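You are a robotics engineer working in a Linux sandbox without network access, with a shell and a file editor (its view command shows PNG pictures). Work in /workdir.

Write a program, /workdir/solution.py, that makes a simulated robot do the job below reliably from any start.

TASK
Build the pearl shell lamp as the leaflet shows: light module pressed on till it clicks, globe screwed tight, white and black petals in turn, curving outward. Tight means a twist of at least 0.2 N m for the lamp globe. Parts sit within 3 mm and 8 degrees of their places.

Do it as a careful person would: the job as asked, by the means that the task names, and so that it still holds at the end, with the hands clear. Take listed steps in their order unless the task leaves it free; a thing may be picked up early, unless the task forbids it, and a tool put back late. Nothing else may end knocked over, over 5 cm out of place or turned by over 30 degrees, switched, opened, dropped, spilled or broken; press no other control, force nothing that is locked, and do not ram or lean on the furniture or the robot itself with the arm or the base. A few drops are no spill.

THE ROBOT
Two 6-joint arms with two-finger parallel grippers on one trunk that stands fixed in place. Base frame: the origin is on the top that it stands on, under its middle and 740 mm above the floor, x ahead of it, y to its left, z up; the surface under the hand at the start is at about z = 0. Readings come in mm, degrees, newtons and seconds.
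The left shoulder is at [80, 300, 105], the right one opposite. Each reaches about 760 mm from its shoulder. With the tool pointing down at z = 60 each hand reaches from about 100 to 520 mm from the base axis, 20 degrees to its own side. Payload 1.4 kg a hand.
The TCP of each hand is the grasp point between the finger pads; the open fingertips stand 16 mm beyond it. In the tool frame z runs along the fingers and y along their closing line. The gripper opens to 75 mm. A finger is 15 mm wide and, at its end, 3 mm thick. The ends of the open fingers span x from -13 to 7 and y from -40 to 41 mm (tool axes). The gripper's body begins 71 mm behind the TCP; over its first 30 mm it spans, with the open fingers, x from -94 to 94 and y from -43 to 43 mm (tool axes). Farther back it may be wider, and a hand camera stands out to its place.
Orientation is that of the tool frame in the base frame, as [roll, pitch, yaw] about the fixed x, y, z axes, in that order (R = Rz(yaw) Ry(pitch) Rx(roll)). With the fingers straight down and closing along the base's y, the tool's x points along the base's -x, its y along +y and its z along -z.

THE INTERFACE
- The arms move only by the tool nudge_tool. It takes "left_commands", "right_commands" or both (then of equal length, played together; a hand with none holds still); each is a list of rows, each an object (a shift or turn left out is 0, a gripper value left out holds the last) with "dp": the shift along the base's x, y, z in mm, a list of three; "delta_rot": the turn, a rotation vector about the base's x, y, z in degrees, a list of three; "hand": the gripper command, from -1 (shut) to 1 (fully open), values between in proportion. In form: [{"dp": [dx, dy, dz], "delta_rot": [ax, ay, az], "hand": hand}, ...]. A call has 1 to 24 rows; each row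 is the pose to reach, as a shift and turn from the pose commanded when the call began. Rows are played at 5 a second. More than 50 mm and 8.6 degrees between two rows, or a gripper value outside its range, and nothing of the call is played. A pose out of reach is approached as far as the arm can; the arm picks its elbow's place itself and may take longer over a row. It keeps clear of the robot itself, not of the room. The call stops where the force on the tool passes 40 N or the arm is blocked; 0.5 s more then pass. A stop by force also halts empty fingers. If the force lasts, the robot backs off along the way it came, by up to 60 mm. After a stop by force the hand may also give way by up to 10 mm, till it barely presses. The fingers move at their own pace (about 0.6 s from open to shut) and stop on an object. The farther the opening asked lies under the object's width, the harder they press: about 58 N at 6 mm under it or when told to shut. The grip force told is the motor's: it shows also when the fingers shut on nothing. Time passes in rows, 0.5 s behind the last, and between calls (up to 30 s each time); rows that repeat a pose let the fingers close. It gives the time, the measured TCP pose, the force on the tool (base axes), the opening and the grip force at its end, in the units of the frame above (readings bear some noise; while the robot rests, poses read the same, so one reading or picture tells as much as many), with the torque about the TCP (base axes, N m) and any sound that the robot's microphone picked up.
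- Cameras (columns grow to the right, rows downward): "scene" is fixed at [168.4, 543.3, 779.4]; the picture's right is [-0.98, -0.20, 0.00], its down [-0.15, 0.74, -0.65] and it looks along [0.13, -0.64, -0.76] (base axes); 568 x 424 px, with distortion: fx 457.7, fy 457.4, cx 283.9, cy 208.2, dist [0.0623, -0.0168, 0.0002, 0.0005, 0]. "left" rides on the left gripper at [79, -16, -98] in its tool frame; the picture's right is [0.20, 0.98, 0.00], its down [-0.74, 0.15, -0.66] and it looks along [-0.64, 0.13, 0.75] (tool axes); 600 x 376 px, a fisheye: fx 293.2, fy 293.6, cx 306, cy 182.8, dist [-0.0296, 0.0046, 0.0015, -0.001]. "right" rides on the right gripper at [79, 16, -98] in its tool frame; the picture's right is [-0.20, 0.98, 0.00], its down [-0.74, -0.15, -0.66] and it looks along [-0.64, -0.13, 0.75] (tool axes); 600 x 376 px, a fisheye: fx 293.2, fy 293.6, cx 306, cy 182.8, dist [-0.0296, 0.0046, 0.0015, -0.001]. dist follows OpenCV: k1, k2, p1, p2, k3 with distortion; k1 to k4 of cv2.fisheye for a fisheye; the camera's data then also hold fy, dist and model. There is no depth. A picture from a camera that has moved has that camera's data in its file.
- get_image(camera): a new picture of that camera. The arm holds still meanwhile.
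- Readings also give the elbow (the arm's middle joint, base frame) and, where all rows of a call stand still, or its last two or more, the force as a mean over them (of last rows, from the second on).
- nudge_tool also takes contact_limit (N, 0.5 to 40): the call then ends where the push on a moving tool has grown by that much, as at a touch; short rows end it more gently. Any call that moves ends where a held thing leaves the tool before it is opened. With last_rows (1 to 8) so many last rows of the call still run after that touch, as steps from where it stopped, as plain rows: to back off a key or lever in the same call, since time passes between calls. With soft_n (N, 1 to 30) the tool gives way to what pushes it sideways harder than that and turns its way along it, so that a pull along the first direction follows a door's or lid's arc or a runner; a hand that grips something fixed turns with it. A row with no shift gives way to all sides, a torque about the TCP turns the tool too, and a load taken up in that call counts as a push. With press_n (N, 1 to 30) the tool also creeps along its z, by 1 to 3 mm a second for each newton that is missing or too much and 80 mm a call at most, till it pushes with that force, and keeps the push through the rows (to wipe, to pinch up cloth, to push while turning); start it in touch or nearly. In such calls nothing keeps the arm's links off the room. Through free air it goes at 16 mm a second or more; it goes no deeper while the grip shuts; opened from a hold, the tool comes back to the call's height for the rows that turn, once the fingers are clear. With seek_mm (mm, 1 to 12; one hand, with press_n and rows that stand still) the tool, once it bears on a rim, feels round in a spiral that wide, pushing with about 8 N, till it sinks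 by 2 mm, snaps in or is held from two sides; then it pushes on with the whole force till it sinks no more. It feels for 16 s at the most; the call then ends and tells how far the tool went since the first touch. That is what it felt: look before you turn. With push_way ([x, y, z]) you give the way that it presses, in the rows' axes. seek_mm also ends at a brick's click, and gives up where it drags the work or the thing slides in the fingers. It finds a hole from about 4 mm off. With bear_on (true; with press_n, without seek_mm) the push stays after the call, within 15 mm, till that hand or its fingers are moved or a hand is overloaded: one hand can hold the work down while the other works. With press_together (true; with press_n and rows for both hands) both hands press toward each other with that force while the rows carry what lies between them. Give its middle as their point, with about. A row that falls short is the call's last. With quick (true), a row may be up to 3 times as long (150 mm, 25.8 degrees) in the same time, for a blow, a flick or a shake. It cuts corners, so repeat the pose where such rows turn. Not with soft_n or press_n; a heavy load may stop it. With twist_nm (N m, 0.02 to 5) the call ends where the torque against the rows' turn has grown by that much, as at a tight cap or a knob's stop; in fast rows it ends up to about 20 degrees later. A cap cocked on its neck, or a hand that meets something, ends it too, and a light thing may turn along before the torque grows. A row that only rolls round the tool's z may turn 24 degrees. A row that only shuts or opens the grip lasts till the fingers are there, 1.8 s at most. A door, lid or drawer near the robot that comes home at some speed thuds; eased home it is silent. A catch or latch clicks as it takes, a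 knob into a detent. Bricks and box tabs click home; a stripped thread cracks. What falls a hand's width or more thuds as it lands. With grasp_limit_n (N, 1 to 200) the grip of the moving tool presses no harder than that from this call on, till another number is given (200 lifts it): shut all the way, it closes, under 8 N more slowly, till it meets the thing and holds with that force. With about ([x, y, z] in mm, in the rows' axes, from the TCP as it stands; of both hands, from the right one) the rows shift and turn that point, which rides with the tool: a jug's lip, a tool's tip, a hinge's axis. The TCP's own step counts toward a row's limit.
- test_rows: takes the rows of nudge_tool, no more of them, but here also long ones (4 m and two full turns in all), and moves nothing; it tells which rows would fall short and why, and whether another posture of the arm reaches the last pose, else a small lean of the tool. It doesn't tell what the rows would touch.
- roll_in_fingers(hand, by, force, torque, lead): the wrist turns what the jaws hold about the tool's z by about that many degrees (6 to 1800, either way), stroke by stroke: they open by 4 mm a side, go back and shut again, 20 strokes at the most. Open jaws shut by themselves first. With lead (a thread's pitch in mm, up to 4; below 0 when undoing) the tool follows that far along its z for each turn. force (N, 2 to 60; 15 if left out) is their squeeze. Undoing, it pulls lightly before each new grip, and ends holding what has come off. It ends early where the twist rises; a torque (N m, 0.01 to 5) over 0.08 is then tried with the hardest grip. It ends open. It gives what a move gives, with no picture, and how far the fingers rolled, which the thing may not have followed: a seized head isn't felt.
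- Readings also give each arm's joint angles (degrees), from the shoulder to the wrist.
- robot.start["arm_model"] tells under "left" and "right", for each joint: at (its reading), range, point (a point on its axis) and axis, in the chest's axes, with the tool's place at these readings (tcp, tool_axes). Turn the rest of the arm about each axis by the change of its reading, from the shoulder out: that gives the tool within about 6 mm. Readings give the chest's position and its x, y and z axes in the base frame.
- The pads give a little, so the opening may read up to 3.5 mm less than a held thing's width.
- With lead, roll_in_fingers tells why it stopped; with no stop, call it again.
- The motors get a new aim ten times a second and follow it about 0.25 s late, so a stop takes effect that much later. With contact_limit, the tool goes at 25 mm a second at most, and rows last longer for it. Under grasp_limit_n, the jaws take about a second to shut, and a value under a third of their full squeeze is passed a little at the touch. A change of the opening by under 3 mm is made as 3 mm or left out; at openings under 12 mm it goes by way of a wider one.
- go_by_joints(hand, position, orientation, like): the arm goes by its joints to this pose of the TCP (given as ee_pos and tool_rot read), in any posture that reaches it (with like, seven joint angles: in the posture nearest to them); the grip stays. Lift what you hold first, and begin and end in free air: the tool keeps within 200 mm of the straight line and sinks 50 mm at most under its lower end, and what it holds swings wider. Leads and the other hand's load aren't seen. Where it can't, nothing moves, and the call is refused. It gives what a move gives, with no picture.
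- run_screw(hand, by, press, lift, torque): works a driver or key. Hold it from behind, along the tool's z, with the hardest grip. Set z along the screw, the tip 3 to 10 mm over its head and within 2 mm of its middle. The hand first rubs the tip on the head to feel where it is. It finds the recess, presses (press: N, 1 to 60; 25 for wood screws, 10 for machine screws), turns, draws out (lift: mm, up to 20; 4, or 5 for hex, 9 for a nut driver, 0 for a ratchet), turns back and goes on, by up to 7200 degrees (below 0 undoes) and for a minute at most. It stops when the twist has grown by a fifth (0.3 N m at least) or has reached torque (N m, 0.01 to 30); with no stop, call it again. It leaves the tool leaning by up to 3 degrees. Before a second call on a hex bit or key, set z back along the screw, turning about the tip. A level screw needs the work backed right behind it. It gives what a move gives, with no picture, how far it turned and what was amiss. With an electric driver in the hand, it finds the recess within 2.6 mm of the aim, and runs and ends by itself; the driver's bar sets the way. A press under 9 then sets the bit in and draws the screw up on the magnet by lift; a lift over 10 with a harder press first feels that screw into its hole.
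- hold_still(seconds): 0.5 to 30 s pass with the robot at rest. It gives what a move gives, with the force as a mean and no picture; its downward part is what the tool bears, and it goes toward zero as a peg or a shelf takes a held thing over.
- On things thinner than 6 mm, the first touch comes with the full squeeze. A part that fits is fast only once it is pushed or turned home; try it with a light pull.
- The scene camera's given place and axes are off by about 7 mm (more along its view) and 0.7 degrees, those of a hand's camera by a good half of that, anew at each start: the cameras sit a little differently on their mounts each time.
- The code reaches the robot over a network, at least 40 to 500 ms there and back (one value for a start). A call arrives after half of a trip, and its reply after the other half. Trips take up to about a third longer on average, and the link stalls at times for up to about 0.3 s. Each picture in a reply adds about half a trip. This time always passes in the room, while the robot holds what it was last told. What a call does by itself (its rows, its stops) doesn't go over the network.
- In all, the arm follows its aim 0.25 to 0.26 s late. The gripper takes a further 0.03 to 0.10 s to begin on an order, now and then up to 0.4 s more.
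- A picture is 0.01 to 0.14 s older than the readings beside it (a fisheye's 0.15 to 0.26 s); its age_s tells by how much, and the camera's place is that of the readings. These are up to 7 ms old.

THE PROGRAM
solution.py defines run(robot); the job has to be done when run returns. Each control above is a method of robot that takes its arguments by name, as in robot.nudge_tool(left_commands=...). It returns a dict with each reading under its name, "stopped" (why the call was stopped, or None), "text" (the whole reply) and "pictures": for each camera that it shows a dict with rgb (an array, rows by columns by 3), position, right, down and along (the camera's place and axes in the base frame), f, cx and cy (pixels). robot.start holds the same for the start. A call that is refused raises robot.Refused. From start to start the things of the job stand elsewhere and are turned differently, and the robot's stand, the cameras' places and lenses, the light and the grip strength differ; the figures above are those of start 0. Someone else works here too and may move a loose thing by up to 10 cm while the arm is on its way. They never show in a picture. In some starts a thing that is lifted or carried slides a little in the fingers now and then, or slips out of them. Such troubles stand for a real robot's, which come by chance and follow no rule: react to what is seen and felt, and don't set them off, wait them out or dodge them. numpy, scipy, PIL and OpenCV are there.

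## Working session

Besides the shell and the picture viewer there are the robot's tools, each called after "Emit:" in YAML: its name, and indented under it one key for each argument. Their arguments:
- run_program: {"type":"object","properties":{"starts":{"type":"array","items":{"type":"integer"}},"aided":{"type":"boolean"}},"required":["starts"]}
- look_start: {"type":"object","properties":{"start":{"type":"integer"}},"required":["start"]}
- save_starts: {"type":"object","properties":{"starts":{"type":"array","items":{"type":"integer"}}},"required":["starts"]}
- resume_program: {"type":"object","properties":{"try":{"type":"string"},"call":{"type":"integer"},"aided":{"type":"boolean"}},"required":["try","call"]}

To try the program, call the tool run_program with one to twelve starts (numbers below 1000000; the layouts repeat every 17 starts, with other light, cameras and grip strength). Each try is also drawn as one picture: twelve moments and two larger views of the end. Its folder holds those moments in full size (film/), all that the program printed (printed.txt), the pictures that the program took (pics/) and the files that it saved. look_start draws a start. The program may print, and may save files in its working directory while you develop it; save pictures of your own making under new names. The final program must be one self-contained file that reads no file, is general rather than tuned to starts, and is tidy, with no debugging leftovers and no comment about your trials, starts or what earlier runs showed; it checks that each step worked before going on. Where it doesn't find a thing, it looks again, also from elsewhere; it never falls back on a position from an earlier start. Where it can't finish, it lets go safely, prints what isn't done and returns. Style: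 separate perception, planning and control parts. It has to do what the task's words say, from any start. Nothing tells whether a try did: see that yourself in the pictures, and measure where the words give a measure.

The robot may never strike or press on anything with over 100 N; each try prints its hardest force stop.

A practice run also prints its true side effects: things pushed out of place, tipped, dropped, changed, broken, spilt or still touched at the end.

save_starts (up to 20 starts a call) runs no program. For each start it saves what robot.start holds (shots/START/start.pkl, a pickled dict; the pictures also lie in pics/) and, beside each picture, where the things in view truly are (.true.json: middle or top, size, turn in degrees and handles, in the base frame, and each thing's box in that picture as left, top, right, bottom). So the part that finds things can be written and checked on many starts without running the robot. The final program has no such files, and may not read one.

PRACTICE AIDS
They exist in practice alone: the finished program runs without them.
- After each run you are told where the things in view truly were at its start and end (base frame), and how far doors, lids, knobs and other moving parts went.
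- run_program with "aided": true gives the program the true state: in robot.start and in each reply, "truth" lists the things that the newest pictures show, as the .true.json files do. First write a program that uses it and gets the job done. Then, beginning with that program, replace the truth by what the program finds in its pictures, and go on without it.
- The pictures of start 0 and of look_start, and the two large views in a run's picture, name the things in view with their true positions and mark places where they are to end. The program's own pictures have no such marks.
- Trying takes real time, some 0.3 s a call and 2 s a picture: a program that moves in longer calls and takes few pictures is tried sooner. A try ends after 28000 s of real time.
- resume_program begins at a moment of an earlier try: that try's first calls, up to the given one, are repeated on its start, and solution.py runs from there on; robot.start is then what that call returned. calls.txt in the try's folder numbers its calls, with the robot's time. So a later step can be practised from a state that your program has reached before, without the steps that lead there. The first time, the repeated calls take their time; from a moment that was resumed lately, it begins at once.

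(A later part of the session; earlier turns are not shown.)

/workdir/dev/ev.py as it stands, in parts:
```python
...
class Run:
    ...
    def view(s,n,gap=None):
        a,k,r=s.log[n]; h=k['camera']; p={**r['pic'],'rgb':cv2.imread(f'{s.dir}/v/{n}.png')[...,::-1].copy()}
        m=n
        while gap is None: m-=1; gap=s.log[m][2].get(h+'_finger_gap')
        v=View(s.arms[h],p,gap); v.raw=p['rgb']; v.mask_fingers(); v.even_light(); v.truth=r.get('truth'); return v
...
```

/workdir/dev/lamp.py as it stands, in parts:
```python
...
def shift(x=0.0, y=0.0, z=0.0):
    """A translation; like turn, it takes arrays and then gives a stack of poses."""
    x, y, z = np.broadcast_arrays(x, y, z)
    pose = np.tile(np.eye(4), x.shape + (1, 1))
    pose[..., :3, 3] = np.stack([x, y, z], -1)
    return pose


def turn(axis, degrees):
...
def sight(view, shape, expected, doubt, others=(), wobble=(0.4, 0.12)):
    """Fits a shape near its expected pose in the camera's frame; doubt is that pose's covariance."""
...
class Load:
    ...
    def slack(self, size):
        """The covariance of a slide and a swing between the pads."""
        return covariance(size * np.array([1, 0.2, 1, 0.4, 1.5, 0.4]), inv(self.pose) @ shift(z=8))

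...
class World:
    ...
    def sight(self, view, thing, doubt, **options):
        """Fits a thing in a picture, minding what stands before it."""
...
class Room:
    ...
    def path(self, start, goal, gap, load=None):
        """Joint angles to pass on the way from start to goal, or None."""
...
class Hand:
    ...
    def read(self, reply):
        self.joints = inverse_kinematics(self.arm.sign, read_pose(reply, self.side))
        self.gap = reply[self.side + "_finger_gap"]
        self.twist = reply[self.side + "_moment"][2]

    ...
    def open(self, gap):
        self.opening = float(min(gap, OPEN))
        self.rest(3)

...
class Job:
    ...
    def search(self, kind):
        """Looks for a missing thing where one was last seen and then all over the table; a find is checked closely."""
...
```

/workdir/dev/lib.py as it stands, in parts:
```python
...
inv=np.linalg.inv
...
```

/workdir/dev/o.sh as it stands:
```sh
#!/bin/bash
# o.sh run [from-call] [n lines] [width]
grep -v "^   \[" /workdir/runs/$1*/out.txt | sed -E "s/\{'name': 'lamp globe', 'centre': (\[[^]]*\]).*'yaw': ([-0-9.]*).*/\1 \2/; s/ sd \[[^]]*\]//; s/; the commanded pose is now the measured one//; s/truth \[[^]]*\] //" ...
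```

```bash
cd /workdir; cat src/35_routes.py | sed -n 1,290p
```

```text
# ---- grasps and routes ----

APPROACH = 65.0  # how far before a grasp the hand stops to look
HOVER = 14.0  # how far above its seat's mouth a part is held for the last look
STANDOFF = 22.0  # the same for a petal, at which the other hand looks
PAD = shift(1, 0, -8)  # from the middle of the pads to the tool
PINCH_SLOPE = 25.0
SIDE_LEAN = np.array([0.35, 0.87, 0])  # the share of its lean that a petal keeps while it hops along its slot
PETAL_HOLDS = [  # where a petal can be taken edge to edge, its width there, and how much that is disliked
    (shift(z=7), 15.0, 0), (shift(0, 8, 62) @ turn("x", -21), 41.5, 4)]
ROUND_PARTS = {  # the width, the opening to take it with, and the heights at which the pads may hold it
    "battery": (27.0, 46, (33.0, 9.0)), "module": (35.5, 54, (15.0, 7.0)), "globe": (56.5, OPEN, (47.0, 31.0))}
FINGERTIP = shift(0, 0, -16)
MODULE_TOP = 87.0
SOCKET_HOLD, GLOBE_HOLD = 57.0, 93.0  # the heights at which the base and the globe are turned
GLOBE_LOOSE, GLOBE_TIGHT = 53.0, 44.0  # the height of the globe's foot before and after it is screwed down
STROKE_STEP, STROKE_MOST = 6.0, 144.0
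LAY_COST, HARD_PICK = 12.0, 7.5
SEATS = {  # the height of each round part's foot where it begins to enter and where it is let go, and its lean
    "battery": (SOCKET_TOP, BASE_TOP, 12.0), "module": (80.0, SOCKET_TOP, -10.0), "globe": (86.0, 58.0, -6.0)}


@dataclass(eq=False)
class Grasp:
    """The tool's pose in a part's frame, the fingers' gap before and after, and how much it is disliked.

    Where the squeeze turns the part square with the pads, squared is the tool's pose after that.
    """

    tool: np.ndarray
    opening: float
    width: float
    cost: float = 0.0
    squared: np.ndarray = None


@dataclass(eq=False)
class Step:
    """One action with a part: pick, pass (to the other hand), lay (down) or fit (into the lamp).

    A part that is laid down is let go at its pose and comes to rest at its seat.
    """

    action: str
    side: str
    grasp: Grasp
    pose: np.ndarray
    cost: float
    seat: np.ndarray = None

    @property
    def tool(self):
        return self.pose @ self.grasp.tool


@lru_cache(maxsize=None)
def round_grasps(kind):
    """Grasps across the diameter, from the top (tilt 0) round to the bottom."""
    width, opening, heights = ROUND_PARTS[kind]
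    return [Grasp(shift(z=height) @ turn("x", 180) @ turn("y", tilt) @ PAD, opening, width,
                  min(abs(wrapped(tilt, 180 if kind != "globe" else 90)), 45) / 30)
            for height in heights for tilt in range(-180, 180, 15)]


@lru_cache(maxsize=None)
def edge_grasps():
    """Grasps across a petal's tab, or else its blade, from either face, leaning along it and, if need be, askew."""
    grasps = []
    for (place, width, worse), face, flip, lean, (depth, low), (roll, askew), (room, tight) in itertools.product(
            PETAL_HOLDS, (1, -1), (0, 180), range(-45, 61, 15), ((6.5, 0), (4, 0.4), (2.2, 1.5), (1.2, 3)),
            ((0, 0), (12, 0), (-12, 0), (0, 20), (0, -20), (24, 0), (-24, 0)), ((19, 0), (10, 0.7))):
        if worse and (askew or abs(roll) > 12) or not worse and depth < 2:
            continue
        square = turn("z", -90 * face) @ turn("y", 90) @ turn("z", 180) @ turn("y", lean) @ turn("z", flip)
        square = square @ shift(z=depth - 16)
        cost = worse + abs(lean) / 60 + low + (roll / 12) ** 2 + abs(askew) / 10 + tight + flip / 300
        grasps.append(Grasp(place @ turn("z", roll) @ turn("y", askew) @ square, width + room, width, cost,
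                            place @ square))
    return grasps


@lru_cache(maxsize=None)
def pinch_grasps():
    """Grasps on both faces of a petal's blade, from its tip and swung to either side."""
    along = shift(0, 12.4, 72) @ turn("x", 180 - PINCH_SLOPE)
    return [Grasp(along @ turn("y", swing) @ turn("z", flip) @ PAD, 36, 3.8, (swing / 40) ** 2)
            for swing in range(-75, 76, 15) for flip in (0, 180)]


def part_turns(kind):
    """The turns about its own axis that leave a part looking the same."""
    return turn("z", np.zeros(1) if is_petal(kind) else np.arange(0.0, 360, 15))


def slot_pose(base, slot):
    """The pose of a petal in a slot, its hollow side outward."""
    return base @ turn("z", 60.0 * slot - 90) @ shift(0, SLOT_RING, BASE_TOP - TAB_DEPTH)


@dataclass
class Entry:
    """How a part finds its seat: it leans, and lands short of the mouth on its lowest edge.

    It then goes one way along x till it sinks in, is set upright and is lowered to its full depth.
    """

    lean: np.ndarray
    landing: np.ndarray
    way: float
    depth: float

    def pose(self, mouth, place, share=1.0):
        return mouth @ shift(*place) @ screw(np.r_[0, 0, 0, share * self.lean])


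def entry_for(kind, grasp):
    """The way leads away from the wrist. A peg leans into it, a cap leans back."""
    way = -1.0 if apply(grasp.tool, inv(WRIST_TO_TOOL)[:3, 3])[0] > 0 else 1.0
    if is_petal(kind):
        return Entry(np.array([20, 15 * way, 0]), np.array([-3.7 * way, 0.8, 0]), way, TAB_DEPTH)
    mouth, rest, lean = SEATS[kind]
    return Entry(np.array([0, lean * way, 0]), np.array([-2.5 * way, 0, 0]), way, mouth - rest)


def best_steps(action, side, grasps, poses, costs):
    """For each grasp, the step with its cheapest pose; costs has a row for each pose."""
    return [Step(action, side, grasp, poses[column.argmin()], column.min() + grasp.cost)
            for grasp, column in zip(grasps, costs.reshape(len(poses), -1).T) if column.min() < np.inf]


def tools_for(poses, grasps):
    return (poses[:, None] @ np.array([grasp.tool for grasp in grasps])).reshape(-1, 4, 4)


def pick_steps(room, kind, pose, grasps=None, action="pick"):
    """The ways in which one hand can take a part that lies at this pose, or lay it there."""
    if grasps is None:
        grasps = edge_grasps() if is_petal(kind) else round_grasps(kind)
    poses = pose @ part_turns(kind)
    tools, openings = tools_for(poses, grasps), np.tile([grasp.opening for grasp in grasps], len(poses))
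    costs = np.full(len(tools), np.inf)
    down = (tools[:, 2, 2] < -0.3) & (abs(tools[:, 2, 1]) < 0.6)
    costs[down] = room.costs([(station[down], openings[down]) for station in (
        tools, tools @ shift(z=-12), tools @ shift(z=-30), tools @ shift(z=-APPROACH), shift(z=45) @ tools)])
    return best_steps(action, room.side, grasps, poses, costs + 1.5 * (1 + tools[:, 2, 2]) + abs(tools[:, 2, 1]))


def fit_steps(room, kind, seat, grasps=None):
    """The ways in which one hand can set a part into its seat and leave it there."""
    if grasps is None:
        grasps = pinch_grasps() if is_petal(kind) else round_grasps(kind)
    poses = seat @ part_turns(kind)
    tools = tools_for(poses, grasps)
    widths = np.tile([round(grasp.width) for grasp in grasps], len(poses))
    loose = np.minimum(widths + 20, OPEN)
    entries = [entry_for(kind, grasp) for grasp in grasps]

    def entering(height, share=1.0, along=1.0):
        places = [entry.pose(shift(z=entry.depth + height), along * entry.landing, share) for entry in entries]
        return (poses[:, None] @ np.array(places) @ np.array([grasp.tool for grasp in grasps])).reshape(-1, 4, 4)

    stations = [(shift(z=2) @ tools, loose), (tools @ shift(z=-25), loose), (tools @ shift(z=-50), loose),
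                (entering(0), widths)]
    if is_petal(kind):
        stations += [(entering(12), widths), (entering(STANDOFF, 0.5), widths), (entering(0, SIDE_LEAN, -1), widths)]
        costs = 3 * (1 + tools[:, 2, 2])
    else:
        stations += [(entering(HOVER + 10), widths)]
        blind = ((entering(0) @ room.arm.mount)[:, 2, 3] < 110) | (angle_between(tools[:, :3, 2], -UP) > 55)
        views = np.array([angle_between((grasp.tool @ room.arm.mount)[:3, 3] - 40 * UP, UP) for grasp in grasps])
        unclear = 3 * (kind == "globe") * (views < 22) + 9 * (kind == "module") * (views > 71)
        costs = 3 * (1 + tools[:, 2, 2]) + 9 * blind + np.tile(unclear, len(poses))
    return best_steps("fit", room.side, grasps, poses, costs + room.costs(stations, -1.0))


def hands_apart(side, grasp, other_grasp):
    """The gap between two hands on one part, while the second comes and the first leaves."""
    gaps = []
    for back, other_back in ((0, 0), (0, 25), (0, APPROACH), (25, 0), (APPROACH, 0)):
        giver = placed(grasp.tool @ shift(z=-back), hand_balls(side, round(min(grasp.width + 16, OPEN))))
        taker = hand_balls(other_side(side), round(other_grasp.opening))
        gaps.append(gap_between(placed(other_grasp.tool @ shift(z=-other_back), taker), giver))
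    return min(gaps)


class Planner:
    """Chooses the next step that brings a part nearer to one of its seats."""

    def __init__(self, world, kind, seats):
        self.world, self.kind, self.seats = world, kind, seats
        self.rooms = {side: Room(world, side, world.things) for side in SIDES}
        self.fits = {side: sorted((step for seat, extra in seats for step in self.priced(side, seat, extra)),
                                  key=lambda step: step.cost) for side in SIDES}

    def priced(self, side, seat, extra, grasps=None):
        steps = fit_steps(self.rooms[side], self.kind, seat, grasps)
        for step in steps:
            step.cost += extra
        return steps

    def from_table(self, pose, rooms=None, may_lay=True):
        """The best way to pick up a part; its cost includes all that has to follow."""
        picks = [step for room in (rooms or self.rooms).values() for step in pick_steps(room, self.kind, pose)]
        ranked = []
        for pick in picks:
            direct = [fit.cost for fit in self.fits[pick.side] if fit.grasp is pick.grasp]
            passed = [fit.cost + 4 for fit in self.fits[other_side(pick.side)][:1]]
            ranked.append((pick.cost + min(direct + passed + [20]), len(ranked), pick))
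        best = None
        for hope, _, pick in sorted(ranked)[:40 if may_lay else 3]:
            if best is not None and hope > best.cost - 0.7:
                break
            onward = self.from_hand(pick.side, pick.grasp, pick.pose if may_lay else None, quick=True)
            if onward is not None and (best is None or pick.cost + onward.cost < best.cost):
                best = Step("pick", pick.side, pick.grasp, pick.pose, pick.cost + onward.cost)
        return best

    def from_hand(self, side, grasp, lay_like=None, quick=False):
        """The best next step for a part in a hand; it may be laid down if a resting pose is given."""
        steps = []
        if not is_petal(self.kind) or grasp.width < 10:
            steps += [step for seat, extra in self.seats for step in self.priced(side, seat, extra, [grasp])]
        if not any(step.cost < 8 for step in steps):
            steps += self.passes(side, grasp, [(fit.cost, fit.grasp) for fit in self.fits[other_side(side)][:12]])
        if not any(step.cost < 20 for step in steps):
            if grasp.width < 10:
                steps += self.passes_back(side, grasp)
            elif lay_like is not None and any(self.fits.values()):
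                steps += [Step("lay", side, grasp, None, 20)] if quick else self.lay_steps(side, grasp, lay_like)
        return min(steps, key=lambda step: step.cost, default=None)

    def passes_back(self, side, grasp):
        """The hand-over after which the other hand holds a pinched petal by its tab again."""
        return self.passes(side, grasp, [(16 + hold.cost, hold) for hold in edge_grasps() if hold.cost < 0.7])

    def passes(self, side, grasp, wishes):
        """The best hand-over to one of these grasps of the other hand, each given with its cost."""
        options = []
        for cost, wish in wishes:
            for spin in turn("z", np.zeros(1) if is_petal(self.kind) else np.array([90.0, 270.0])):
                taking = Grasp(spin @ wish.tool, wish.opening, wish.width)
                gap = hands_apart(side, grasp, taking)
                if gap > 5:
                    options.append((cost + 2 + 10 / gap, len(options), taking))
        best = None
        for cost, _, taking in sorted(options)[:6]:
            if best is None or cost < best.cost - 2:
                pose, strain = self.meeting(side, grasp, taking)
                if pose is not None and (best is None or cost + strain < best.cost):
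                    best = Step("pass", other_side(side), taking, pose, cost + strain)
        return [best] if best else []

    def meeting(self, side, grasp, taking):
        """A pose of the part in the air at which both hands can hold it, and how strained that is."""
        random, count = np.random.default_rng(0), 2500
        sign, other = SIDES[side], other_side(side)
        tools = (turn("z", -sign * random.uniform(0, 130, count)) @ turn("y", random.uniform(85, 180, count))
                 @ turn("z", random.uniform(0, 360, count)))
        poses = tools @ inv(grasp.tool)
        poses[:, :3, 3] = random.uniform([200, -130, 120], [400, 130, 280], (count, 3))
        stations = {hand: [poses @ hold.tool @ shift(z=-back) for back in (0, APPROACH + 10)]
                    for hand, hold in ((side, grasp), (other, taking))}
        joints = {hand: [self.world.arms[hand].joints_for(tools) for tools in stations[hand]] for hand in stations}
        margin = np.min([joint_margin(q) for hand in joints for q in joints[hand]], 0)
        gaze = sum(np.maximum((stations[hand][0] @ self.world.arms[hand].mount)[:, 2, :3] @ [0, -0.45, 1] + 0.7, 0)
                   for hand in stations)
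        wary = sum(self.rooms[hand].wariness(joints[hand][0]) for hand in joints)
        hope = 20 / np.maximum(margin - 4, 0.1) + gaze + wary + poses[:, 2, 3] / 300
        for index in np.argsort(hope)[:25]:
            if margin[index] < 8:
                continue
            bodies, clear = [], True
            for hand, hold in ((side, grasp), (other, taking)):
                ends = np.array([q[index] for q in joints[hand]])
                load = placed(inv(hold.tool), part_balls(self.kind))
                clear = clear and self.rooms[hand].clearance(ends, hold.opening, load).min() > 25
                bodies.append(arm_balls(self.world.arms[hand], Posture(ends[0], hold.opening)))
            if clear and all(gap_between(np.r_[upper, lower + BERTH], np.concatenate(other)) > 5
                             for (upper, lower, _), other in (bodies, bodies[::-1])):
                return poses[index], hope[index]
        return None, np.inf

    def lay_steps(self, side, grasp, like):
        """The free places at which to lay a part so that it can be taken on from there."""
        options = []
        for lay in itertools.islice(lay_places(self.rooms[side], self.kind, grasp, like), 40):
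            things = self.world.things + [Thing(self.kind, lay.seat)]
            onward = self.from_table(lay.seat, {hand: Room(self.world, hand, things) for hand in SIDES}, False)
```

```bash
cd /workdir; cat src/35_routes.py | sed -n 290,545p
```

```text
            onward = self.from_table(lay.seat, {hand: Room(self.world, hand, things) for hand in SIDES}, False)
            if onward is not None:
                options.append(replace(lay, cost=8 + lay.cost + onward.cost))
            if len(options) >= 4:
                break
        return options


def lay_places(room, kind, grasp, like=None):
    """Steps that lay a held part on a free place: right way up or as it lay before, and in the middle, if it can be."""
    random, count, shape = np.random.default_rng(1), 400, SHAPES[kind]
    rests = resting_poses(kind)
    if like is not None and is_petal(kind):
        rests = [min(rests, key=lambda rest: abs(rest[2, 1] - like[2, 1]))]
    choices = np.arange(count) % len(rests)
    rests = np.array(rests)[choices]
    fingers = placed(rests @ grasp.tool, hand_balls(room.side, round(grasp.opening)))
    drops = np.clip((fingers[..., 3] - fingers[..., 2]).max(1) + 1, 0, 10)
    places = random.uniform([130, -290, 0], [430, 290, 0], (count, 3))
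    poses = shift(*places.T) @ turn("z", random.uniform(0, 360, count)) @ rests
    space = room.cloud.query(apply(poses, shape.points[::3]).reshape(-1, 3))[0].reshape(count, -1).min(1)
    space = np.minimum(space, gap_between(placed(poses, part_balls(kind)), BODY_BALLS))
    for index in np.lexsort((abs(places[:, 1]) + abs(places[:, 0] - 250) / 2, choices)):
        if space[index] > 30:
            for step in pick_steps(room, kind, shift(z=drops[index]) @ poses[index], [grasp], "lay"):
                yield replace(step, seat=shift(z=-drops[index]) @ step.pose)


def petal_matches(world, kind, slots, things):
    """Pairs the loose petals of one colour with slots; gives the total cost and the pairs, easiest petal first."""
    petals, rooms = world.loose(kind), [Room(world, side, things) for side in SIDES]
    picks = np.array([[least_cost(pick_steps(room, kind, petal.pose)) for room in rooms] for petal in petals])
    fits = np.array([[least_cost(fit_steps(room, kind, slot_pose(world.base.pose, slot))) for room in rooms]
                     for slot in slots])
    costs = (picks[:, None, :, None] + fits[None, :, None, :] + LAY_COST * np.eye(2)).min((2, 3))
    pairs = sorted(zip(*linear_sum_assignment(costs)), key=lambda pair: picks[pair[0]].min())
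    return sum(costs[pair] for pair in pairs), [(petals[petal], slots[slot]) for petal, slot in pairs]


def least_cost(steps):
    return min((step.cost for step in steps), default=40.0)


def white_slots(world):
    """The three alternate slots for the white petals that leave the easiest job."""
    def cost(first):
        whites = [Thing("white petal", slot_pose(world.base.pose, slot)) for slot in range(first, 6, 2)]
        return (petal_matches(world, "white petal", range(first, 6, 2), world.things)[0]
                + petal_matches(world, "black petal", range(1 - first, 6, 2), world.things + whites)[0])

    return list(range(min((0, 1), key=cost), 6, 2))


def top_tools(room, centre, tilts, gaps, back=APPROACH):
    """Tool poses all round a point on the lamp's axis, clockwise, for each tilt, and the cost of each."""
    tools = (centre @ turn("z", np.arange(0, -360, -STROKE_STEP)) @ turn("x", 180)
             @ turn("y", np.array(tilts, float)[:, None]))
    flat = tools.reshape(-1, 4, 4)
    return tools, room.costs([(flat @ gaps[0], gaps[1]), (flat @ shift(z=-back), gaps[1])]).reshape(len(tilts), -1)


def press_step(world, sides, things, points):
    """The hand whose shut fingers best press down at these points among things, and its tool poses there, or None."""
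    options, tilts = [], range(-40, 41, 10)
    for side in sides:
        room = Room(world, side, things)
        tools, costs = zip(*(top_tools(room, shift(*point + 5 * UP), tilts, (FINGERTIP, 0)) for point in points))
        costs = np.max(costs, 0) + np.abs(tilts)[:, None] / 10
        options.append((costs.min(), side, np.reshape(tools, (len(points), -1, 4, 4))[:, costs.argmin()]))
    cost, side, tools = min(options, key=lambda option: option[0])
    return (side, shift(z=-5) @ tools @ FINGERTIP) if cost < np.inf else None


def drag_step(world, petal):
    """If a petal is hard to take where it lies, the press_step that drags it by its belly to an easier place."""
    others = [thing for thing in world.things if thing is not petal]
    spine = apply(petal.pose, [(0, y, z) for z, _, y in PETAL_SECTIONS[3:10]])
    belly = spine[np.argmin(spine[:, 2] * petal.pose[2, 1])] + 1.7 * UP
    skin = apply(petal.pose, petal.shape.skin[::3])
    walls = np.concatenate([apply(thing.pose, thing.shape.skin) for thing in others])
    walls = cKDTree(walls[walls[:, 2] > skin[:, 2].min() + 4, :2])

    def crowding(move):
        return np.maximum(6 - walls.query((skin + move)[:, :2])[0], 0).sum()

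    def pick_cost(move, grasps=None):
        moved = Thing(petal.kind, shift(*move) @ petal.pose)
        return least_cost([step for side in SIDES for step in pick_steps(
            Room(world, side, others + [moved]), petal.kind, moved.pose, grasps)])

    now, plain = pick_cost(0 * UP), [grasp for grasp in edge_grasps() if grasp.cost < 2.5]
    if now < HARD_PICK:
        return None
    moves = apply(turn("z", np.arange(0, 360, 20)), [[35, 0, 0], [60, 0, 0]]).reshape(-1, 3)
    free = [move for move in moves if max(crowding(move * k / 5) for k in range(1, 6)) < crowding(0) + 10]
    costs = [max(pick_cost(share * move, plain) for share in (0.75, 1)) + norm(move) / 50 for move in free]
    better = [free[k] for k in np.argsort(costs) if costs[k] < now - 2]
    return next(filter(None, (press_step(world, SIDES, others, [belly, belly + move]) for move in better)), None)


def best_stroke(world, height, span):
    """The hand and the tool poses of the longest and most upright clockwise stroke round the lamp's axis."""
    options = []
    for side in SIDES:
        room, tilts = Room(world, side, world.things), range(-60, 61, 15)
        tools, costs = top_tools(room, world.base.pose @ shift(z=height), tilts, (PAD, OPEN), 20)
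        for tilt, ring, ring_costs in zip(tilts, tools @ PAD, costs):
            joints = room.arm.joints_for(ring)
            smooth = (ring_costs < 4.5) & (abs(joints - np.roll(joints, 1, 0)).max(1) < 4 * STROKE_STEP)
            for first in np.flatnonzero(smooth & (room.costs([(ring @ shift(z=-APPROACH), OPEN)]) < 15)):
                run = (first + np.arange(int(span / STROKE_STEP) + 1)) % len(ring)
                run = run[np.cumprod(smooth[run]) > 0]
                if len(run) > 3:
                    options.append((60 / len(run) + abs(tilt) / 10 + ring_costs[run].mean(), side, ring[run]))
    return min(options, key=lambda option: option[0])[1:] if options else None


def base_turn(world, angles, bearable):
    """By which of these angles to turn the base if one of its open slots costs the hands more than is bearable."""
    things = [world.base, Thing("globe", world.base.pose @ shift(z=GLOBE_TIGHT))] + world.all("rack")
    rooms = [Room(world, side, things) for side in SIDES]

    @lru_cache(maxsize=None)
    def slot_cost(angle):
        seat = slot_pose(world.base.pose @ turn("z", angle), 0)
        return min(least_cost(fit_steps(room, "white petal", seat)) for room in rooms)

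    def cost(angle):
        hardest = [max(slot_cost((60 * slot + angle + off) % 360) for slot in world.open_slots) for off in (-4, 0, 4)]
        return np.average(hardest, weights=(1, 3, 1)) + 3 * (angle != 0) + abs(angle) / 30

    return 0 if cost(0) < bearable else min(angles, key=cost)


def blocker_step(world, things):
    """The step that picks up a loose part which keeps the hands from one of these things, or None."""
    for thing, other in itertools.product(things, world.things):
        movable = other.seat is None and other.kind not in ("base", "rack") and other is not thing
        if movable and norm(other.middle - thing.middle) < 130:
            rest = [item for item in world.things if item is not other]
            if any(pick_steps(Room(world, side, rest), thing.kind, thing.pose) for side in SIDES):
                steps = [step for side in SIDES
                         for step in pick_steps(Room(world, side, world.things), other.kind, other.pose)]
                if steps:
                    return other, min(steps, key=lambda step: step.cost)
    return None


def vantage(room, tool, posture, load=None):
    """The tool pose near this one from which the camera sees enough of the open slots."""
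    world, arm = room.world, room.arm
    steps = np.array(list(itertools.product((0, -20, 20, -45, 45), (0, -25, 25), (0, 20, 45))), float)
    tools = shift(z=steps[:, 2]) @ tool @ shift(steps[:, 0], steps[:, 1])
    joints = arm.joints_for(tools)
    usable = np.flatnonzero(joint_margin(joints) > 3)
    if not len(usable):
        return tool
    room_left = np.minimum(*(room.clearance(q, posture.gap, posture.load)
                             for q in (joints[usable], (joints[usable] + joints[usable[0]]) / 2)))
    corners = np.concatenate([apply(slot_pose(world.base.pose, slot), oblong(-11, 11, -6, 6, TAB_DEPTH))
                              for slot in world.open_slots])
    held = [(finger, np.eye(4)) for finger in finger_shapes(posture.gap)]
    held += [(SHAPES[load.kind], load.pose)] if load else []

    def worth(index):
        camera = tools[index] @ arm.mount
        seen = sample(arm.camera.field, arm.camera.project(apply(inv(camera), corners))[None])[0] == 255
        for shape, pose in [(s, tools[index] @ p) for s, p in held] + [(t.shape, t.pose) for t in world.fitted]:
            seen &= ~shape.hides((inv(pose) @ camera)[:3, 3], apply(inv(pose), corners))
        seen = seen.reshape(-1, 4).all(1) * (camera[2, 3] > 90)
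        return np.interp(seen.sum(), (0, 2, 3, 4), (0, 2, 2.7, 3))

    usable = usable[room_left >= min(room_left[0], 10)]
    return tools[max(usable, key=lambda index: worth(index) - norm(steps[index]) / 45)]


def viewpoints(room, point, posture, count):
    """Joint angles, unlike each other, from which a hand's camera sees a point well."""
    random, tries = np.random.default_rng(2), 1500
    bearing = heading(point - [60, 300 * room.arm.sign, 0]) + random.uniform(-60, 60, tries)
    tools = (turn("z", bearing) @ turn("y", 180 - random.uniform(0, 70, tries))
             @ turn("z", random.uniform(-110, 110, tries)))
    distance = random.uniform(220, 380, tries)
    tools = shift(*point) @ tools @ shift(*(distance[:, None] * unit(np.array([0.5, 0, -1])) - [79, 0, -98]).T)
    joints = room.arm.joints_for(tools)
    usable = np.flatnonzero((joint_margin(joints) > 6) & (joints[:, 2] > 35))
    joints = joints[usable[np.argsort((distance + 200 * tools[:, 2, 2])[usable])]]
    joints = joints[room.free(joints, 25, posture.gap, posture.load)][:60]
    chosen = list(joints[:1])
    while 0 < len(chosen) < min(count, len(joints)):
        chosen.append(joints[cdist(joints, chosen).min(1).argmax()])
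    return chosen


def in_sight(eye, points, balls):
    """Which points no ball hides."""
    rays, offsets = points - eye, balls[:, :3] - eye
    along = unit(rays) @ offsets.T
    nearest = np.clip(along, 0, norm(rays, axis=1, keepdims=True))
    return (np.sum(offsets ** 2, 1) - 2 * nearest * along + nearest ** 2 > balls[:, 3] ** 2).all(1)


def watch_posts(room, kind, mouth, petal, holder):
    """Joint angles from which the free hand's camera sees a slot and the foot of a petal over it, with their worth.

    holder are the balls of the arm that holds the petal at this pose.
    """
    world, arm = room.world, room.arm
    random, tries, target = np.random.default_rng(3), 12000, mouth[:3, 3] + 15 * UP
    bearing = heading(target - [60, 300 * arm.sign, 0]) + random.uniform(-90, 90, tries)
    tools = (turn("z", bearing) @ turn("y", 180 - random.uniform(-10, 85, tries))
             @ turn("z", random.uniform(-115, 115, tries)))
    rays = unit(random.uniform([-0.55, -0.6, 1], [-0.35, 0.6, 1], (tries, 3))) * random.uniform(170, 360, (tries, 1))
    tools = shift(*target) @ tools @ shift(*(-rays - arm.mount[:3, 3]).T)
    joints, eyes = arm.joints_for(tools), (tools @ arm.mount)[:, :3, 3]
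    usable = np.flatnonzero((joint_margin(joints) > 6) & (abs(angle_between(eyes - target, UP) - 48) < 22))[:1500]
    usable = usable[room.free(joints[usable], 22, 0)]
    rim = apply(petal, [(way * half, y, z) for z, half, y in PETAL_SECTIONS[:7] for way in (1, -1)])
    slots = apply(world.base.pose @ turn("z", 60.0 * np.array(world.open_slots)), [[SLOT_RING, 0, BASE_TOP]])[:, 0]
    points = np.r_[rim, apply(mouth, oblong(-9, 9, -3, 3, 0)), slots]
    blade, tip = (placed(petal, part_balls(kind)[part_balls(kind)[:, 2] > z]) + [0, 0, 0, 4] for z in (10, 68))
    things = np.concatenate([placed(t.pose, part_balls(t.kind)) for t in world.fitted])
    blockers = np.r_[things + [0, 0, 0, 4], tip, holder]

    def worth(index):
        eye, tool = eyes[index], tools[index]
        seen = in_sight(eye, points, np.r_[blockers, placed(tool, hand_balls(arm.side, 0)[:-3])])
        seen &= sample(arm.camera.field, arm.camera.project(apply(inv(tool @ arm.mount), points))[None])[0] == 255
        seen[14:] &= in_sight(eye, points[14:], blade)
        behind = rim + (rim - eye) * (BASE_TOP - rim[:, 2:]) / (rim - eye)[:, 2:] - world.base.pose[:3, 3]
        clear = np.where((norm(behind[:, :2], axis=1) < 78) | (kind == "black petal"), 1, 0.5)
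        slot = seen[14:18].all() + 0.15 * min(seen[18:].sum(), 3) + 0.1
        _, facing, along = unit(eye - target) @ petal[:3, :3]
        return (np.mean(seen[:14] * clear) * slot * (1 - along ** 2) * min(0.2 + 2 * abs(facing), 1)
                * 200 / norm(eye - target))

    worths = np.array([worth(index) for index in usable]) / (1 + room.wariness(joints[usable]))
    best = np.argsort(-worths)
    return joints[usable[best]], unit(eyes[usable[best]] - target), worths[best]


def watch_pair(world, step, hover, low):
    """Two posts far apart, the better one last, from which to watch a petal go from hover by way of low to its seat."""
    kind, arm = world.loads[step.side].kind, world.arms[step.side]
    tools = np.array([low @ step.grasp.tool, hover @ step.grasp.tool, step.tool, step.tool @ shift(z=-50)])
    postures = Posture(arm.joints_for(tools), 20, placed(inv(step.grasp.tool), part_balls(kind)))
    room = Room(world, other_side(step.side), world.things, postures)
    holder = np.concatenate(arm_balls(arm, Posture(postures.joints[0], 20)))
    joints, ways, worths = watch_posts(room, kind, step.pose @ shift(z=TAB_DEPTH), low, holder)
    if not len(joints):
        return []
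    return [joints[np.argmax(worths * np.sin(np.radians(np.minimum(angle_between(ways, ways[0]), 60))))], joints[0]]
```

```bash
cd /workdir; cat > dev/hy.py <<'E'
from ev import *
rows=[]
for d in sorted(glob.glob('/workdir/runs/062_*'))+sorted(glob.glob('/workdir/runs/056_*')):
    R=Run(os.path.basename(d)); txt=open(d+'/out.txt').read()
    for e in R.ev:
        if not e.get('follow'): continue
        l=e['before']; st=norm(((e['M']@e['after'].pose)-(e['M']@l.pose))[:3,3])
        if st<5: continue
        v=R.view(e['n']); S=SHAPES[l.kind]; F=[]
        for swing,drop in ((0,0),(10,0),(-10,0),(0,6),(22,0),(-22,0),(38,0),(-38,0)):
            F.append(sight(v,S,inv(e['camera'])@shift(z=8+drop)@turn('y',swing)@shift(z=-8)@l.pose,l.doubt+l.slack(.7),e['others'],(.2,.05)))
            if F[0].quality>.7: break
        k=max(range(len(F)),key=lambda i:F[i].quality+(0.35 if F[i].good else .1)*(i==0))
        if k: print(d[-12:-9],d[-3:],e['n'],l.kind[0],'k',k,'st %.0f'%st,'q',' '.join('%.0f'%(100*f.quality) for f in F),'| seen %.2f %.2f'%(F[0].seen,F[k].seen),flush=True)
E
time dev/py hy.py 2>&1 | head -70
```

```text
062 415 492 w k 1 st 6 q 45 55 34 35 38 31 28 29 | seen 0.91 0.91
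062 415 496 w k 1 st 8 q 45 60 33 27 38 25 35 20 | seen 0.91 0.91
062 415 596 w k 5 st 27 q 31 37 38 33 38 45 33 42 | seen 0.81 0.84
062 415 598 w k 5 st 23 q 37 39 44 40 33 49 38 48 | seen 0.75 0.78
062 415 602 w k 7 st 40 q 32 36 40 35 35 41 19 43 | seen 0.86 0.93
062 415 605 w k 6 st 43 q 17 20 22 23 27 19 34 12 | seen 0.97 0.99
062 416 779 b k 3 st 5 q 31 31 37 61 21 23 18 18 | seen 0.57 0.60
062 416 812 b k 1 st 7 q 47 61 19 29 42 12 21 0 | seen 0.61 0.65
062 416 928 b k 1 st 6 q 49 73 42 50 15 22 7 15 | seen 0.87 0.87
062 416 936 b k 1 st 5 q 50 63 39 37 34 23 10 8 | seen 0.88 0.87
062 416 1046 b k 1 st 7 q 44 65 31 41 28 20 28 13 | seen 0.77 0.77
062 416 1157 b k 3 st 10 q 32 24 87 90 24 73 18 24 | seen 0.87 0.89
062 417 672 b k 3 st 5 q 23 38 28 50 17 32 25 43 | seen 0.86 0.84
062 417 674 b k 1 st 8 q 36 52 40 36 35 26 24 38 | seen 0.88 0.89
062 417 680 b k 7 st 37 q 48 54 63 52 33 50 24 63 | seen 0.92 1.00
062 417 752 b k 4 st 26 q 33 49 30 35 54 24 28 18 | seen 0.78 0.80
062 417 758 b k 6 st 31 q 22 27 22 21 31 23 42 23 | seen 0.70 0.75
062 417 760 b k 4 st 24 q 24 30 22 17 42 24 40 24 | seen 0.78 0.78
062 417 764 b k 4 st 19 q 23 31 25 20 35 17 32 29 | seen 0.80 0.83
062 417 766 b k 4 st 17 q 27 29 24 23 42 19 30 11 | seen 0.76 0.80
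062 417 768 b k 7 st 36 q 44 34 50 40 27 53 34 59 | seen 0.88 0.90
062 417 810 b k 6 st 63 q 8 16 10 11 26 9 50 12 | seen 0.88 0.63
062 417 864 b k 5 st 6 q 50 51 40 54 57 78 51 33 | seen 0.42 0.44
062 417 872 b k 1 st 16 q 30 73 10 9 71 12 42 14 | seen 0.85 0.78
062 418 374 w k 4 st 26 q 41 47 51 36 54 33 25 19 | seen 0.79 0.80
062 418 410 w k 6 st 35 q 12 20 10 16 22 14 33 14 | seen 0.72 0.54
062 418 413 w k 2 st 18 q 19 20 31 25 23 28 23 6 | seen 0.65 0.63
062 418 463 w k 1 st 10 q 27 38 26 23 17 16 34 16 | seen 0.71 0.69
062 418 466 w k 4 st 26 q 13 17 10 15 24 14 18 15 | seen 0.82 0.79
062 418 469 w k 7 st 45 q 46 41 46 44 35 46 30 71 | seen 0.84 0.85
062 420 432 w k 6 st 39 q 46 56 57 48 60 42 60 44 | seen 0.88 0.81
056 226 961 b k 1 st 11 q 53 88 26 41 38 13 15 21 | seen 0.72 0.74
056 226 966 b k 1 st 16 q 44 72 15 41 33 9 17 11 | seen 0.80 0.78
real	0m13.879s
user	0m13.543s
sys	0m0.402s
```

```bash
cd /workdir; dev/py ev.py 1 062_start417:663,705,925,916 2>&1 | tail -3; dev/o.sh 062_start418 366 42 150 | grep -v "^\[[0-9]* [0-9]*s\]  m[789]"
```

```text
[366 805s]   raise -0.2 of -1.6
[368 806s]  m54 h8  go -3.7,1.3,6.6 at -2.8,-0.4,5.8 r 21,15,1 st 0.0,-0.8,0.4 Fz 2 
[370 810s]  m59 h8  go -3.7,0.8,-5.4 at -0.3,0.4,0.3 r 20,14,0 st 0.2,-1.6,2.4 Fz -2 
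[372 813s]  m40 h8  go 0.7,-0.1,-5.1 at 1.6,1.9,-3.3 r 7,13,0 st 0.2,0.4,-0.7 Fz -1 
[374 817s]  m54 h8  go 3.0,1.1,-12.8 at -20.7,6.1,-3.6 r 0,17,-8 st -24.5,4.5,8.1 Fz 0 
[374 817s]   planted 3.6
[377 823s]  m56 h8  go -3.7,11.0,6.6 at -3.9,9.3,9.1 r 20,15,0 st -1.0,-1.1,0.6 Fz -4 
[379 825s]  m69 h8  go -3.7,11.0,6.6 at -5.6,10.4,4.1 r 20,15,1 st -0.3,-0.3,0.4 Fz -2 
[381 828s]  m58 h8  go -3.7,11.0,-6.3 at -2.7,9.9,3.7 r 19,15,1 st -0.7,0.2,3.5 Fz 8 
[382 830s]   raise -0.2 of -1.0
[384 832s]  m55 h8  go -3.7,1.3,6.6 at -7.3,1.9,3.8 r 20,16,-0 st -1.2,0.5,1.0 Fz 2 
[386 834s]  m60 h8  go -3.7,1.3,6.6 at -4.2,2.6,6.5 r 20,16,-0 st -0.8,-0.1,0.8 Fz 3 
[388 838s]  m57 h8  go -3.7,0.8,-6.3 at -3.2,2.1,3.1 r 20,15,0 st -0.9,1.4,1.8 Fz 7 
[390 840s]  m66 h8  go -3.7,0.3,6.6 at -1.9,1.0,9.1 r 21,15,0 st -1.0,1.1,1.0 Fz -3 
[392 843s]  m56 h8  go -3.7,0.3,6.6 at -3.1,0.2,3.9 r 20,15,0 st 0.7,-0.5,-0.8 Fz 2 
[394 846s]  m64 h8  go -3.7,-0.2,-6.3 at -1.0,0.8,0.1 r 20,14,0 st 0.1,-0.5,0.6 Fz 4 
[396 850s]  m41 h8  go 0.0,0.3,-6.0 at 1.4,3.3,3.0 r 6,12,1 st 0.5,1.7,1.3 Fz 2 
[398 854s]  m55 h8  go 2.8,2.0,-7.4 at 6.0,2.5,1.3 r -1,-1,-0 st 0.7,1.5,-0.4 Fz 4 
[398 854s]   planted -1.3
Trying again: the white petal has not gone in well.
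[401 859s] FITP left cost 3.5 [ 384.8 -185.9 26. ] az 16 down 66.4
[406 871s]   lamp True slots 3 seen 0.38 m 0.86 tilt 0 err [-0.3 -0.5 -0.2] dtilt 0.7
[410 881s]  m33 h8 eye -129/25/238 s0.54  at -33.5,-3.3,35.8 r 7,30,-10 st -32.3,-1.0,14.3 Fz 1 err [ 6.2 8.7 14.9] dtilt 16.5
[413 886s]  m31 h8   at 7.1,-11.1,2.8 r 14,9,8 st 9.7,-11.5,-10.7 Fz 4 
[417 896s]   lamp True slots 4 seen 0.49 m 0.82 tilt 0 err [2. 0. 0.5] dtilt 0.6
[417 896s]  m39 h8 eye 134/33/221 s0.50  at 12.0,-10.4,9.4 r 17,8,9 st 4.9,0.8,6.6 Fz 2 err [-3.7 0.1 8.9] dtilt -4.8
[419 899s]  m25 h8  go -3.7,11.0,6.6 at -0.9,13.5,5.5 r 20,13,1 st 1.2,-0.8,-1.0 Fz -1 
[421 901s]  m21 h8  go -3.7,11.0,6.6 at -3.4,12.5,7.5 r 20,14,0 st 0.3,0.5,0.6 Fz -0 
[423 905s] MISS m17 h8  go -3.7,11.0,-8.2 at -2.8,15.5,-4.4 r 21,15,1 st 0.0,0.0,0.0 Fz 3 
[425 908s] MISS m13 h8  go -3.7,11.0,-12.2 at -1.2,15.8,-6.2 r 21,14,1 st 0.0,0.0,0.0 Fz 4 
[427 911s] MISS m11 h8  go -3.7,11.0,-16.2 at -2.2,17.5,-11.2 r 21,14,1 st 0.0,0.0,0.0 Fz 4 
[428 913s]   raise 0.7 of 4.0
[430 915s] MISS m16 h8  go -3.7,1.3,6.6 at -4.5,12.6,4.0 r 22,15,1 st 0.0,0.0,0.0 Fz -4 
Trying again: the white petal can't be seen over its slot.
[432 919s] FITP left cost 5.1 [ 384.8 -185.9 26. ] az 16 down 80.4
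[438 936s]   lamp True slots 3 seen 0.38 m 0.87 tilt 0 err [-0.9 1.1 -0.3] dtilt 0.7
[442 946s]  m37 h8 eye -129/25/240 s0.69 go -6.0,-6.7,28.5 at -9.9,-8.0,23.5 r 10,7,-0 st -5.0,-5.9,0.1 Fz 0 err [-1.9 4.8 7.7] dtilt -4.1
[445 950s]  m33 h8  go -0.5,-1.4,15.7 at 0.7,-5.8,10.1 r 21,14,2 st 4.4,-4.7,-0.8 Fz -1 
[448 955s]   lamp False slots 0 seen 0.35 m 0.64 
[453 970s]   lamp True slots 4 seen 0.72 m 0.91 tilt 0 err [ 1.4 -0.1 0.3] dtilt 0.6
Trying again: the lamp had to be looked for.
[455 974s] FITP left cost 5.1 [ 386.8 -187.8 26. ] az 16 down 79.
```

View /workdir/view/a.png

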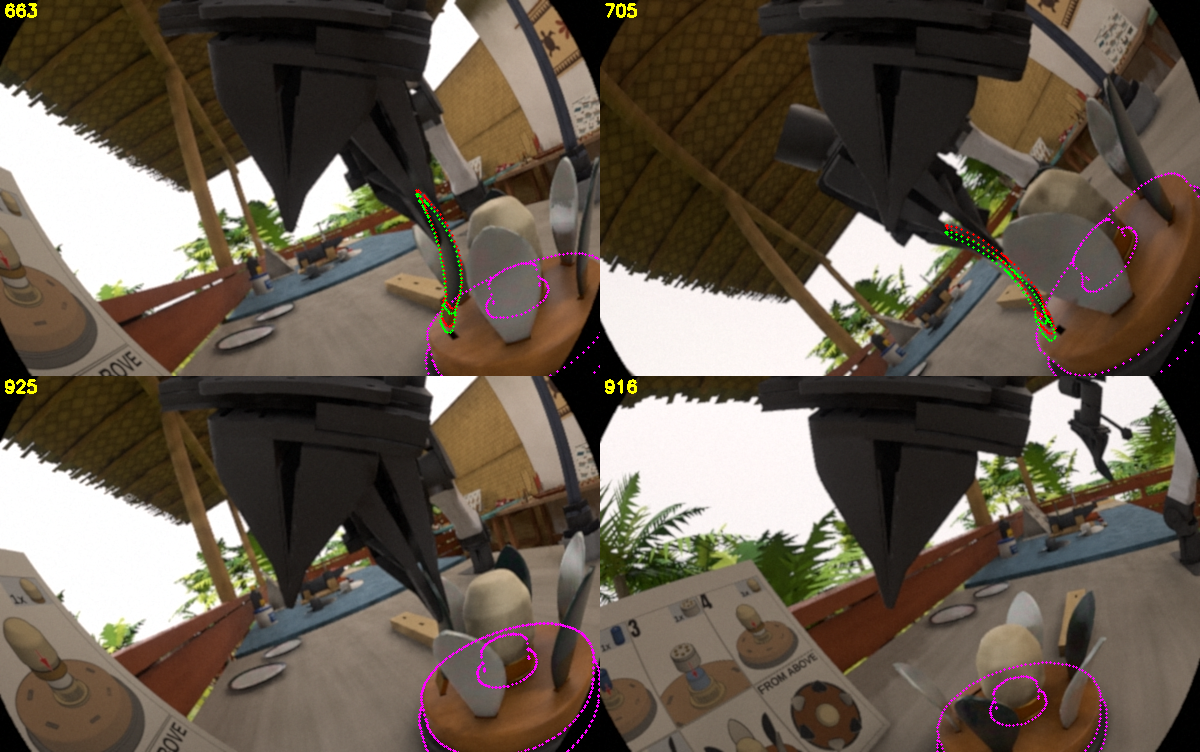

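```bash
cd /workdir; cat > dev/pq.py <<'E'
import glob,re,sys
for f in sorted(sum((glob.glob(f'/workdir/runs/{r}*/out.txt') for r in sys.argv[1:]),[])):
    t=open(f).read(); out=[]
    for m in re.finditer(r'\[(\d+) \d+s\] FITP (\w+) cost ([\d.]+) \[ *([-\d.]+) +([-\d.]+).*?az (-?\d+) down ([\d.]+)\n(.*?)(?=\[\d+ \d+s\] (?:FITP|PICK|PASS|END|search|DRAG))',t,re.S):
        n,side,cost,x,y,az,down,body=m.groups(); eyes=re.findall(r'eye (\S+)',body); ms=[int(a) for a in re.findall(r' m(\d\d+) ',body)]
        pl=re.findall(r'planted ([-\d.]+)',body); ok='Trying' not in body
        out.append(f"{f.split('/')[3][-3:]} {n:>4} {side[0]} x{float(x):.0f},{float(y):.0f} az{az} {' '.join(eyes[:2])} m{sum(ms[2:])//max(len(ms)-2,1)} n{len(ms)} {'OK' if ok else 'FAIL'}{len(pl)}")
    print(' | '.join(o for o in out if 'FAIL' in o or not o.endswith('OK1') or int(re.search(r' n(\d+)',o).group(1))>16)); print('   good:',' '.join(o.split()[6]+':'+o.split()[7] for o in out if o.endswith('OK1') and int(re.search(r' n(\d+)',o).group(1))<=16))
E
python3 dev/pq.py 062
```

```text
412  323 r x169,5 az-147 -127/24/260 -65/29/232 m51 n18 OK1 | 412  419 l x215,98 az93 133/29/266 -131/26/329 m54 n22 OK1 | 412  514 l x269,71 az33 -134/30/254 m0 n2 FAIL0 | 412  533 l x269,71 az33 -78/26/326 m0 n1 FAIL0 | 412  546 l x269,71 az33  m0 n1 FAIL0 | 412  559 l x269,71 az33  m0 n1 FAIL0 | 412  705 l x165,65 az153 135/30/294 62/24/274 m88 n20 OK1 | 412  807 l x269,71 az33 -77/26/328 -133/36/240 m90 n18 OK1
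   good: 85/24/302:m63 -134/24/300:m88
413  250 r x452,10 az-16 -127/24/336 82/33/295 m79 n24 OK2 | 413  504 l x337,44 az164 73/49/273 49/29/198 m92 n29 OK2 | 413  686 l x438,68 az44 -133/34/348 129/42/263 m85 n25 OK1
   good: -61/38/207:m60 55/23/297:m89 -128/38/303:m90
414  398 l x400,74 az109 77/48/333 75/24/206 m77 n24 OK1
   good: -54/36/275:m83 74/27/212:m76 135/23/288:m72 45/30/185:m81 -128/38/258:m85
415  342 r x217,5 az-21 127/23/262 57/24/303 m86 n17 OK1 | 415  421 r x114,-11 az-141 -123/25/246 -72/32/249 m57 n31 FAIL2 | 415  551 r x114,-11 az-141 -123/25/245 -76/23/237 m53 n20 FAIL1
   good: -128/26/325:m55
416  553 l x376,307 az104 133/29/292 127/41/253 m88 n27 FAIL2 | 416  720 r x448,232 az-16 133/33/216 -134/37/275 m66 n37 FAIL2 | 416  850 r x448,232 az-16 -137/36/289 134/32/218 m77 n39 FAIL2 | 416  985 r x448,232 az-16 135/32/272 -137/35/286 m68 n31 FAIL2
   good: -124/27/236:m63 136/25/237:m80 9/46/198:m78 -20/26/195:m78 133/30/291:m88 -136/36/283:m64
417  491 l x338,96 az-134 -37/23/206 19/36/186 m94 n17 OK1 | 417  649 r x438,125 az-14 -131/38/265 78/27/232 m58 n11 FAIL0 | 417  690 r x438,125 az-14 -131/38/264 87/25/215 m47 n36 FAIL2 | 417  777 r x438,125 az-14  m0 n0 FAIL0 | 417  802 r x455,125 az-13 134/33/314 m0 n1 FAIL0 | 417  856 r x455,125 az-13 94/31/260 -131/38/267 m78 n4 FAIL0 | 417  911 r x455,125 az-13 135/33/320 m0 n2 FAIL0 | 417  969 r x456,126 az-13  m0 n2 FAIL0 | 417 1061 r x456,126 az-13 140/37/208 m0 n2 FAIL0
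   good: 128/25/238:m66 -117/25/300:m49 -2/37/194:m62 78/29/351:m80
418  253 r x313,-261 az-104 -88/24/215 137/24/229 m60 n17 OK1 | 418  340 l x385,-186 az16 134/32/222 -89/32/194 m56 n21 FAIL2 | 418  401 l x385,-186 az16 -129/25/238 134/33/221 m20 n9 FAIL0 | 418  432 l x385,-186 az16 -129/25/240 m0 n2 FAIL0 | 418  455 l x387,-188 az16 -74/36/250 m76 n24 OK2
   good: -13/33/184:m70 134/35/297:m86 83/25/229:m67 37/25/198:m78
419  267 l x151,149 az133 128/48/220 122/25/244 m43 n19 OK1 | 419  354 r x174,47 az-107 -81/22/331 -119/23/317 m44 n24 OK2
   good: 54/31/206:m87 136/24/277:m87 127/51/264:m82 54/30/216:m90
420  336 l x363,46 az82 90/40/287 117/26/298 m65 n29 FAIL2 | 420  411 l x363,46 az82 130/23/288 91/40/287 m57 n6 FAIL0 | 420  651 r x346,-72 az-98 -134/26/226 m0 n2 FAIL0 | 420  669 r x346,-72 az-98 -75/38/263 m76 n18 OK1 | 420  753 l x307,24 az142 132/38/274 61/35/213 m89 n34 OK2
   good: -58/28/181:m61 121/27/321:m42 -110/24/242:m66 -132/25/199:m82
421  284 r x279,109 az115 17/32/228 -26/38/192 m88 n8 FAIL0 | 421  516 r x270,5 az-125 -121/26/205 -68/29/199 m59 n17 OK2 | 421  603 l x339,104 az55 -133/25/258 125/41/283 m84 n30 OK2 | 421  709 l x245,60 az175 78/42/238 54/30/188 m90 n27 OK2
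   good: 7/39/209:m68 77/29/269:m72 -133/32/288:m91
422  330 r x365,-238 az-99 -128/28/235 -84/27/229 m68 n23 OK2
   good: 129/29/249:m60 -37/36/224:m76 -2/25/188:m81 134/34/288:m82 -129/39/274:m87
423  257 r x285,-64 az-134 -114/26/199 -62/30/200 m60 n25 OK2 | 423  482 l x310,36 az106 90/24/274 126/23/303 m46 n17 OK1 | 423  565 l x368,22 az46 -138/27/284 128/39/283 m82 n20 OK1 | 423  653 l x268,-7 az166 70/48/219 49/28/201 m88 n17 OK1 | 423  754 r x343,-79 az-74 -88/38/346 m0 n1 FAIL0
   good: 68/31/295:m81 -133/31/292:m93
```

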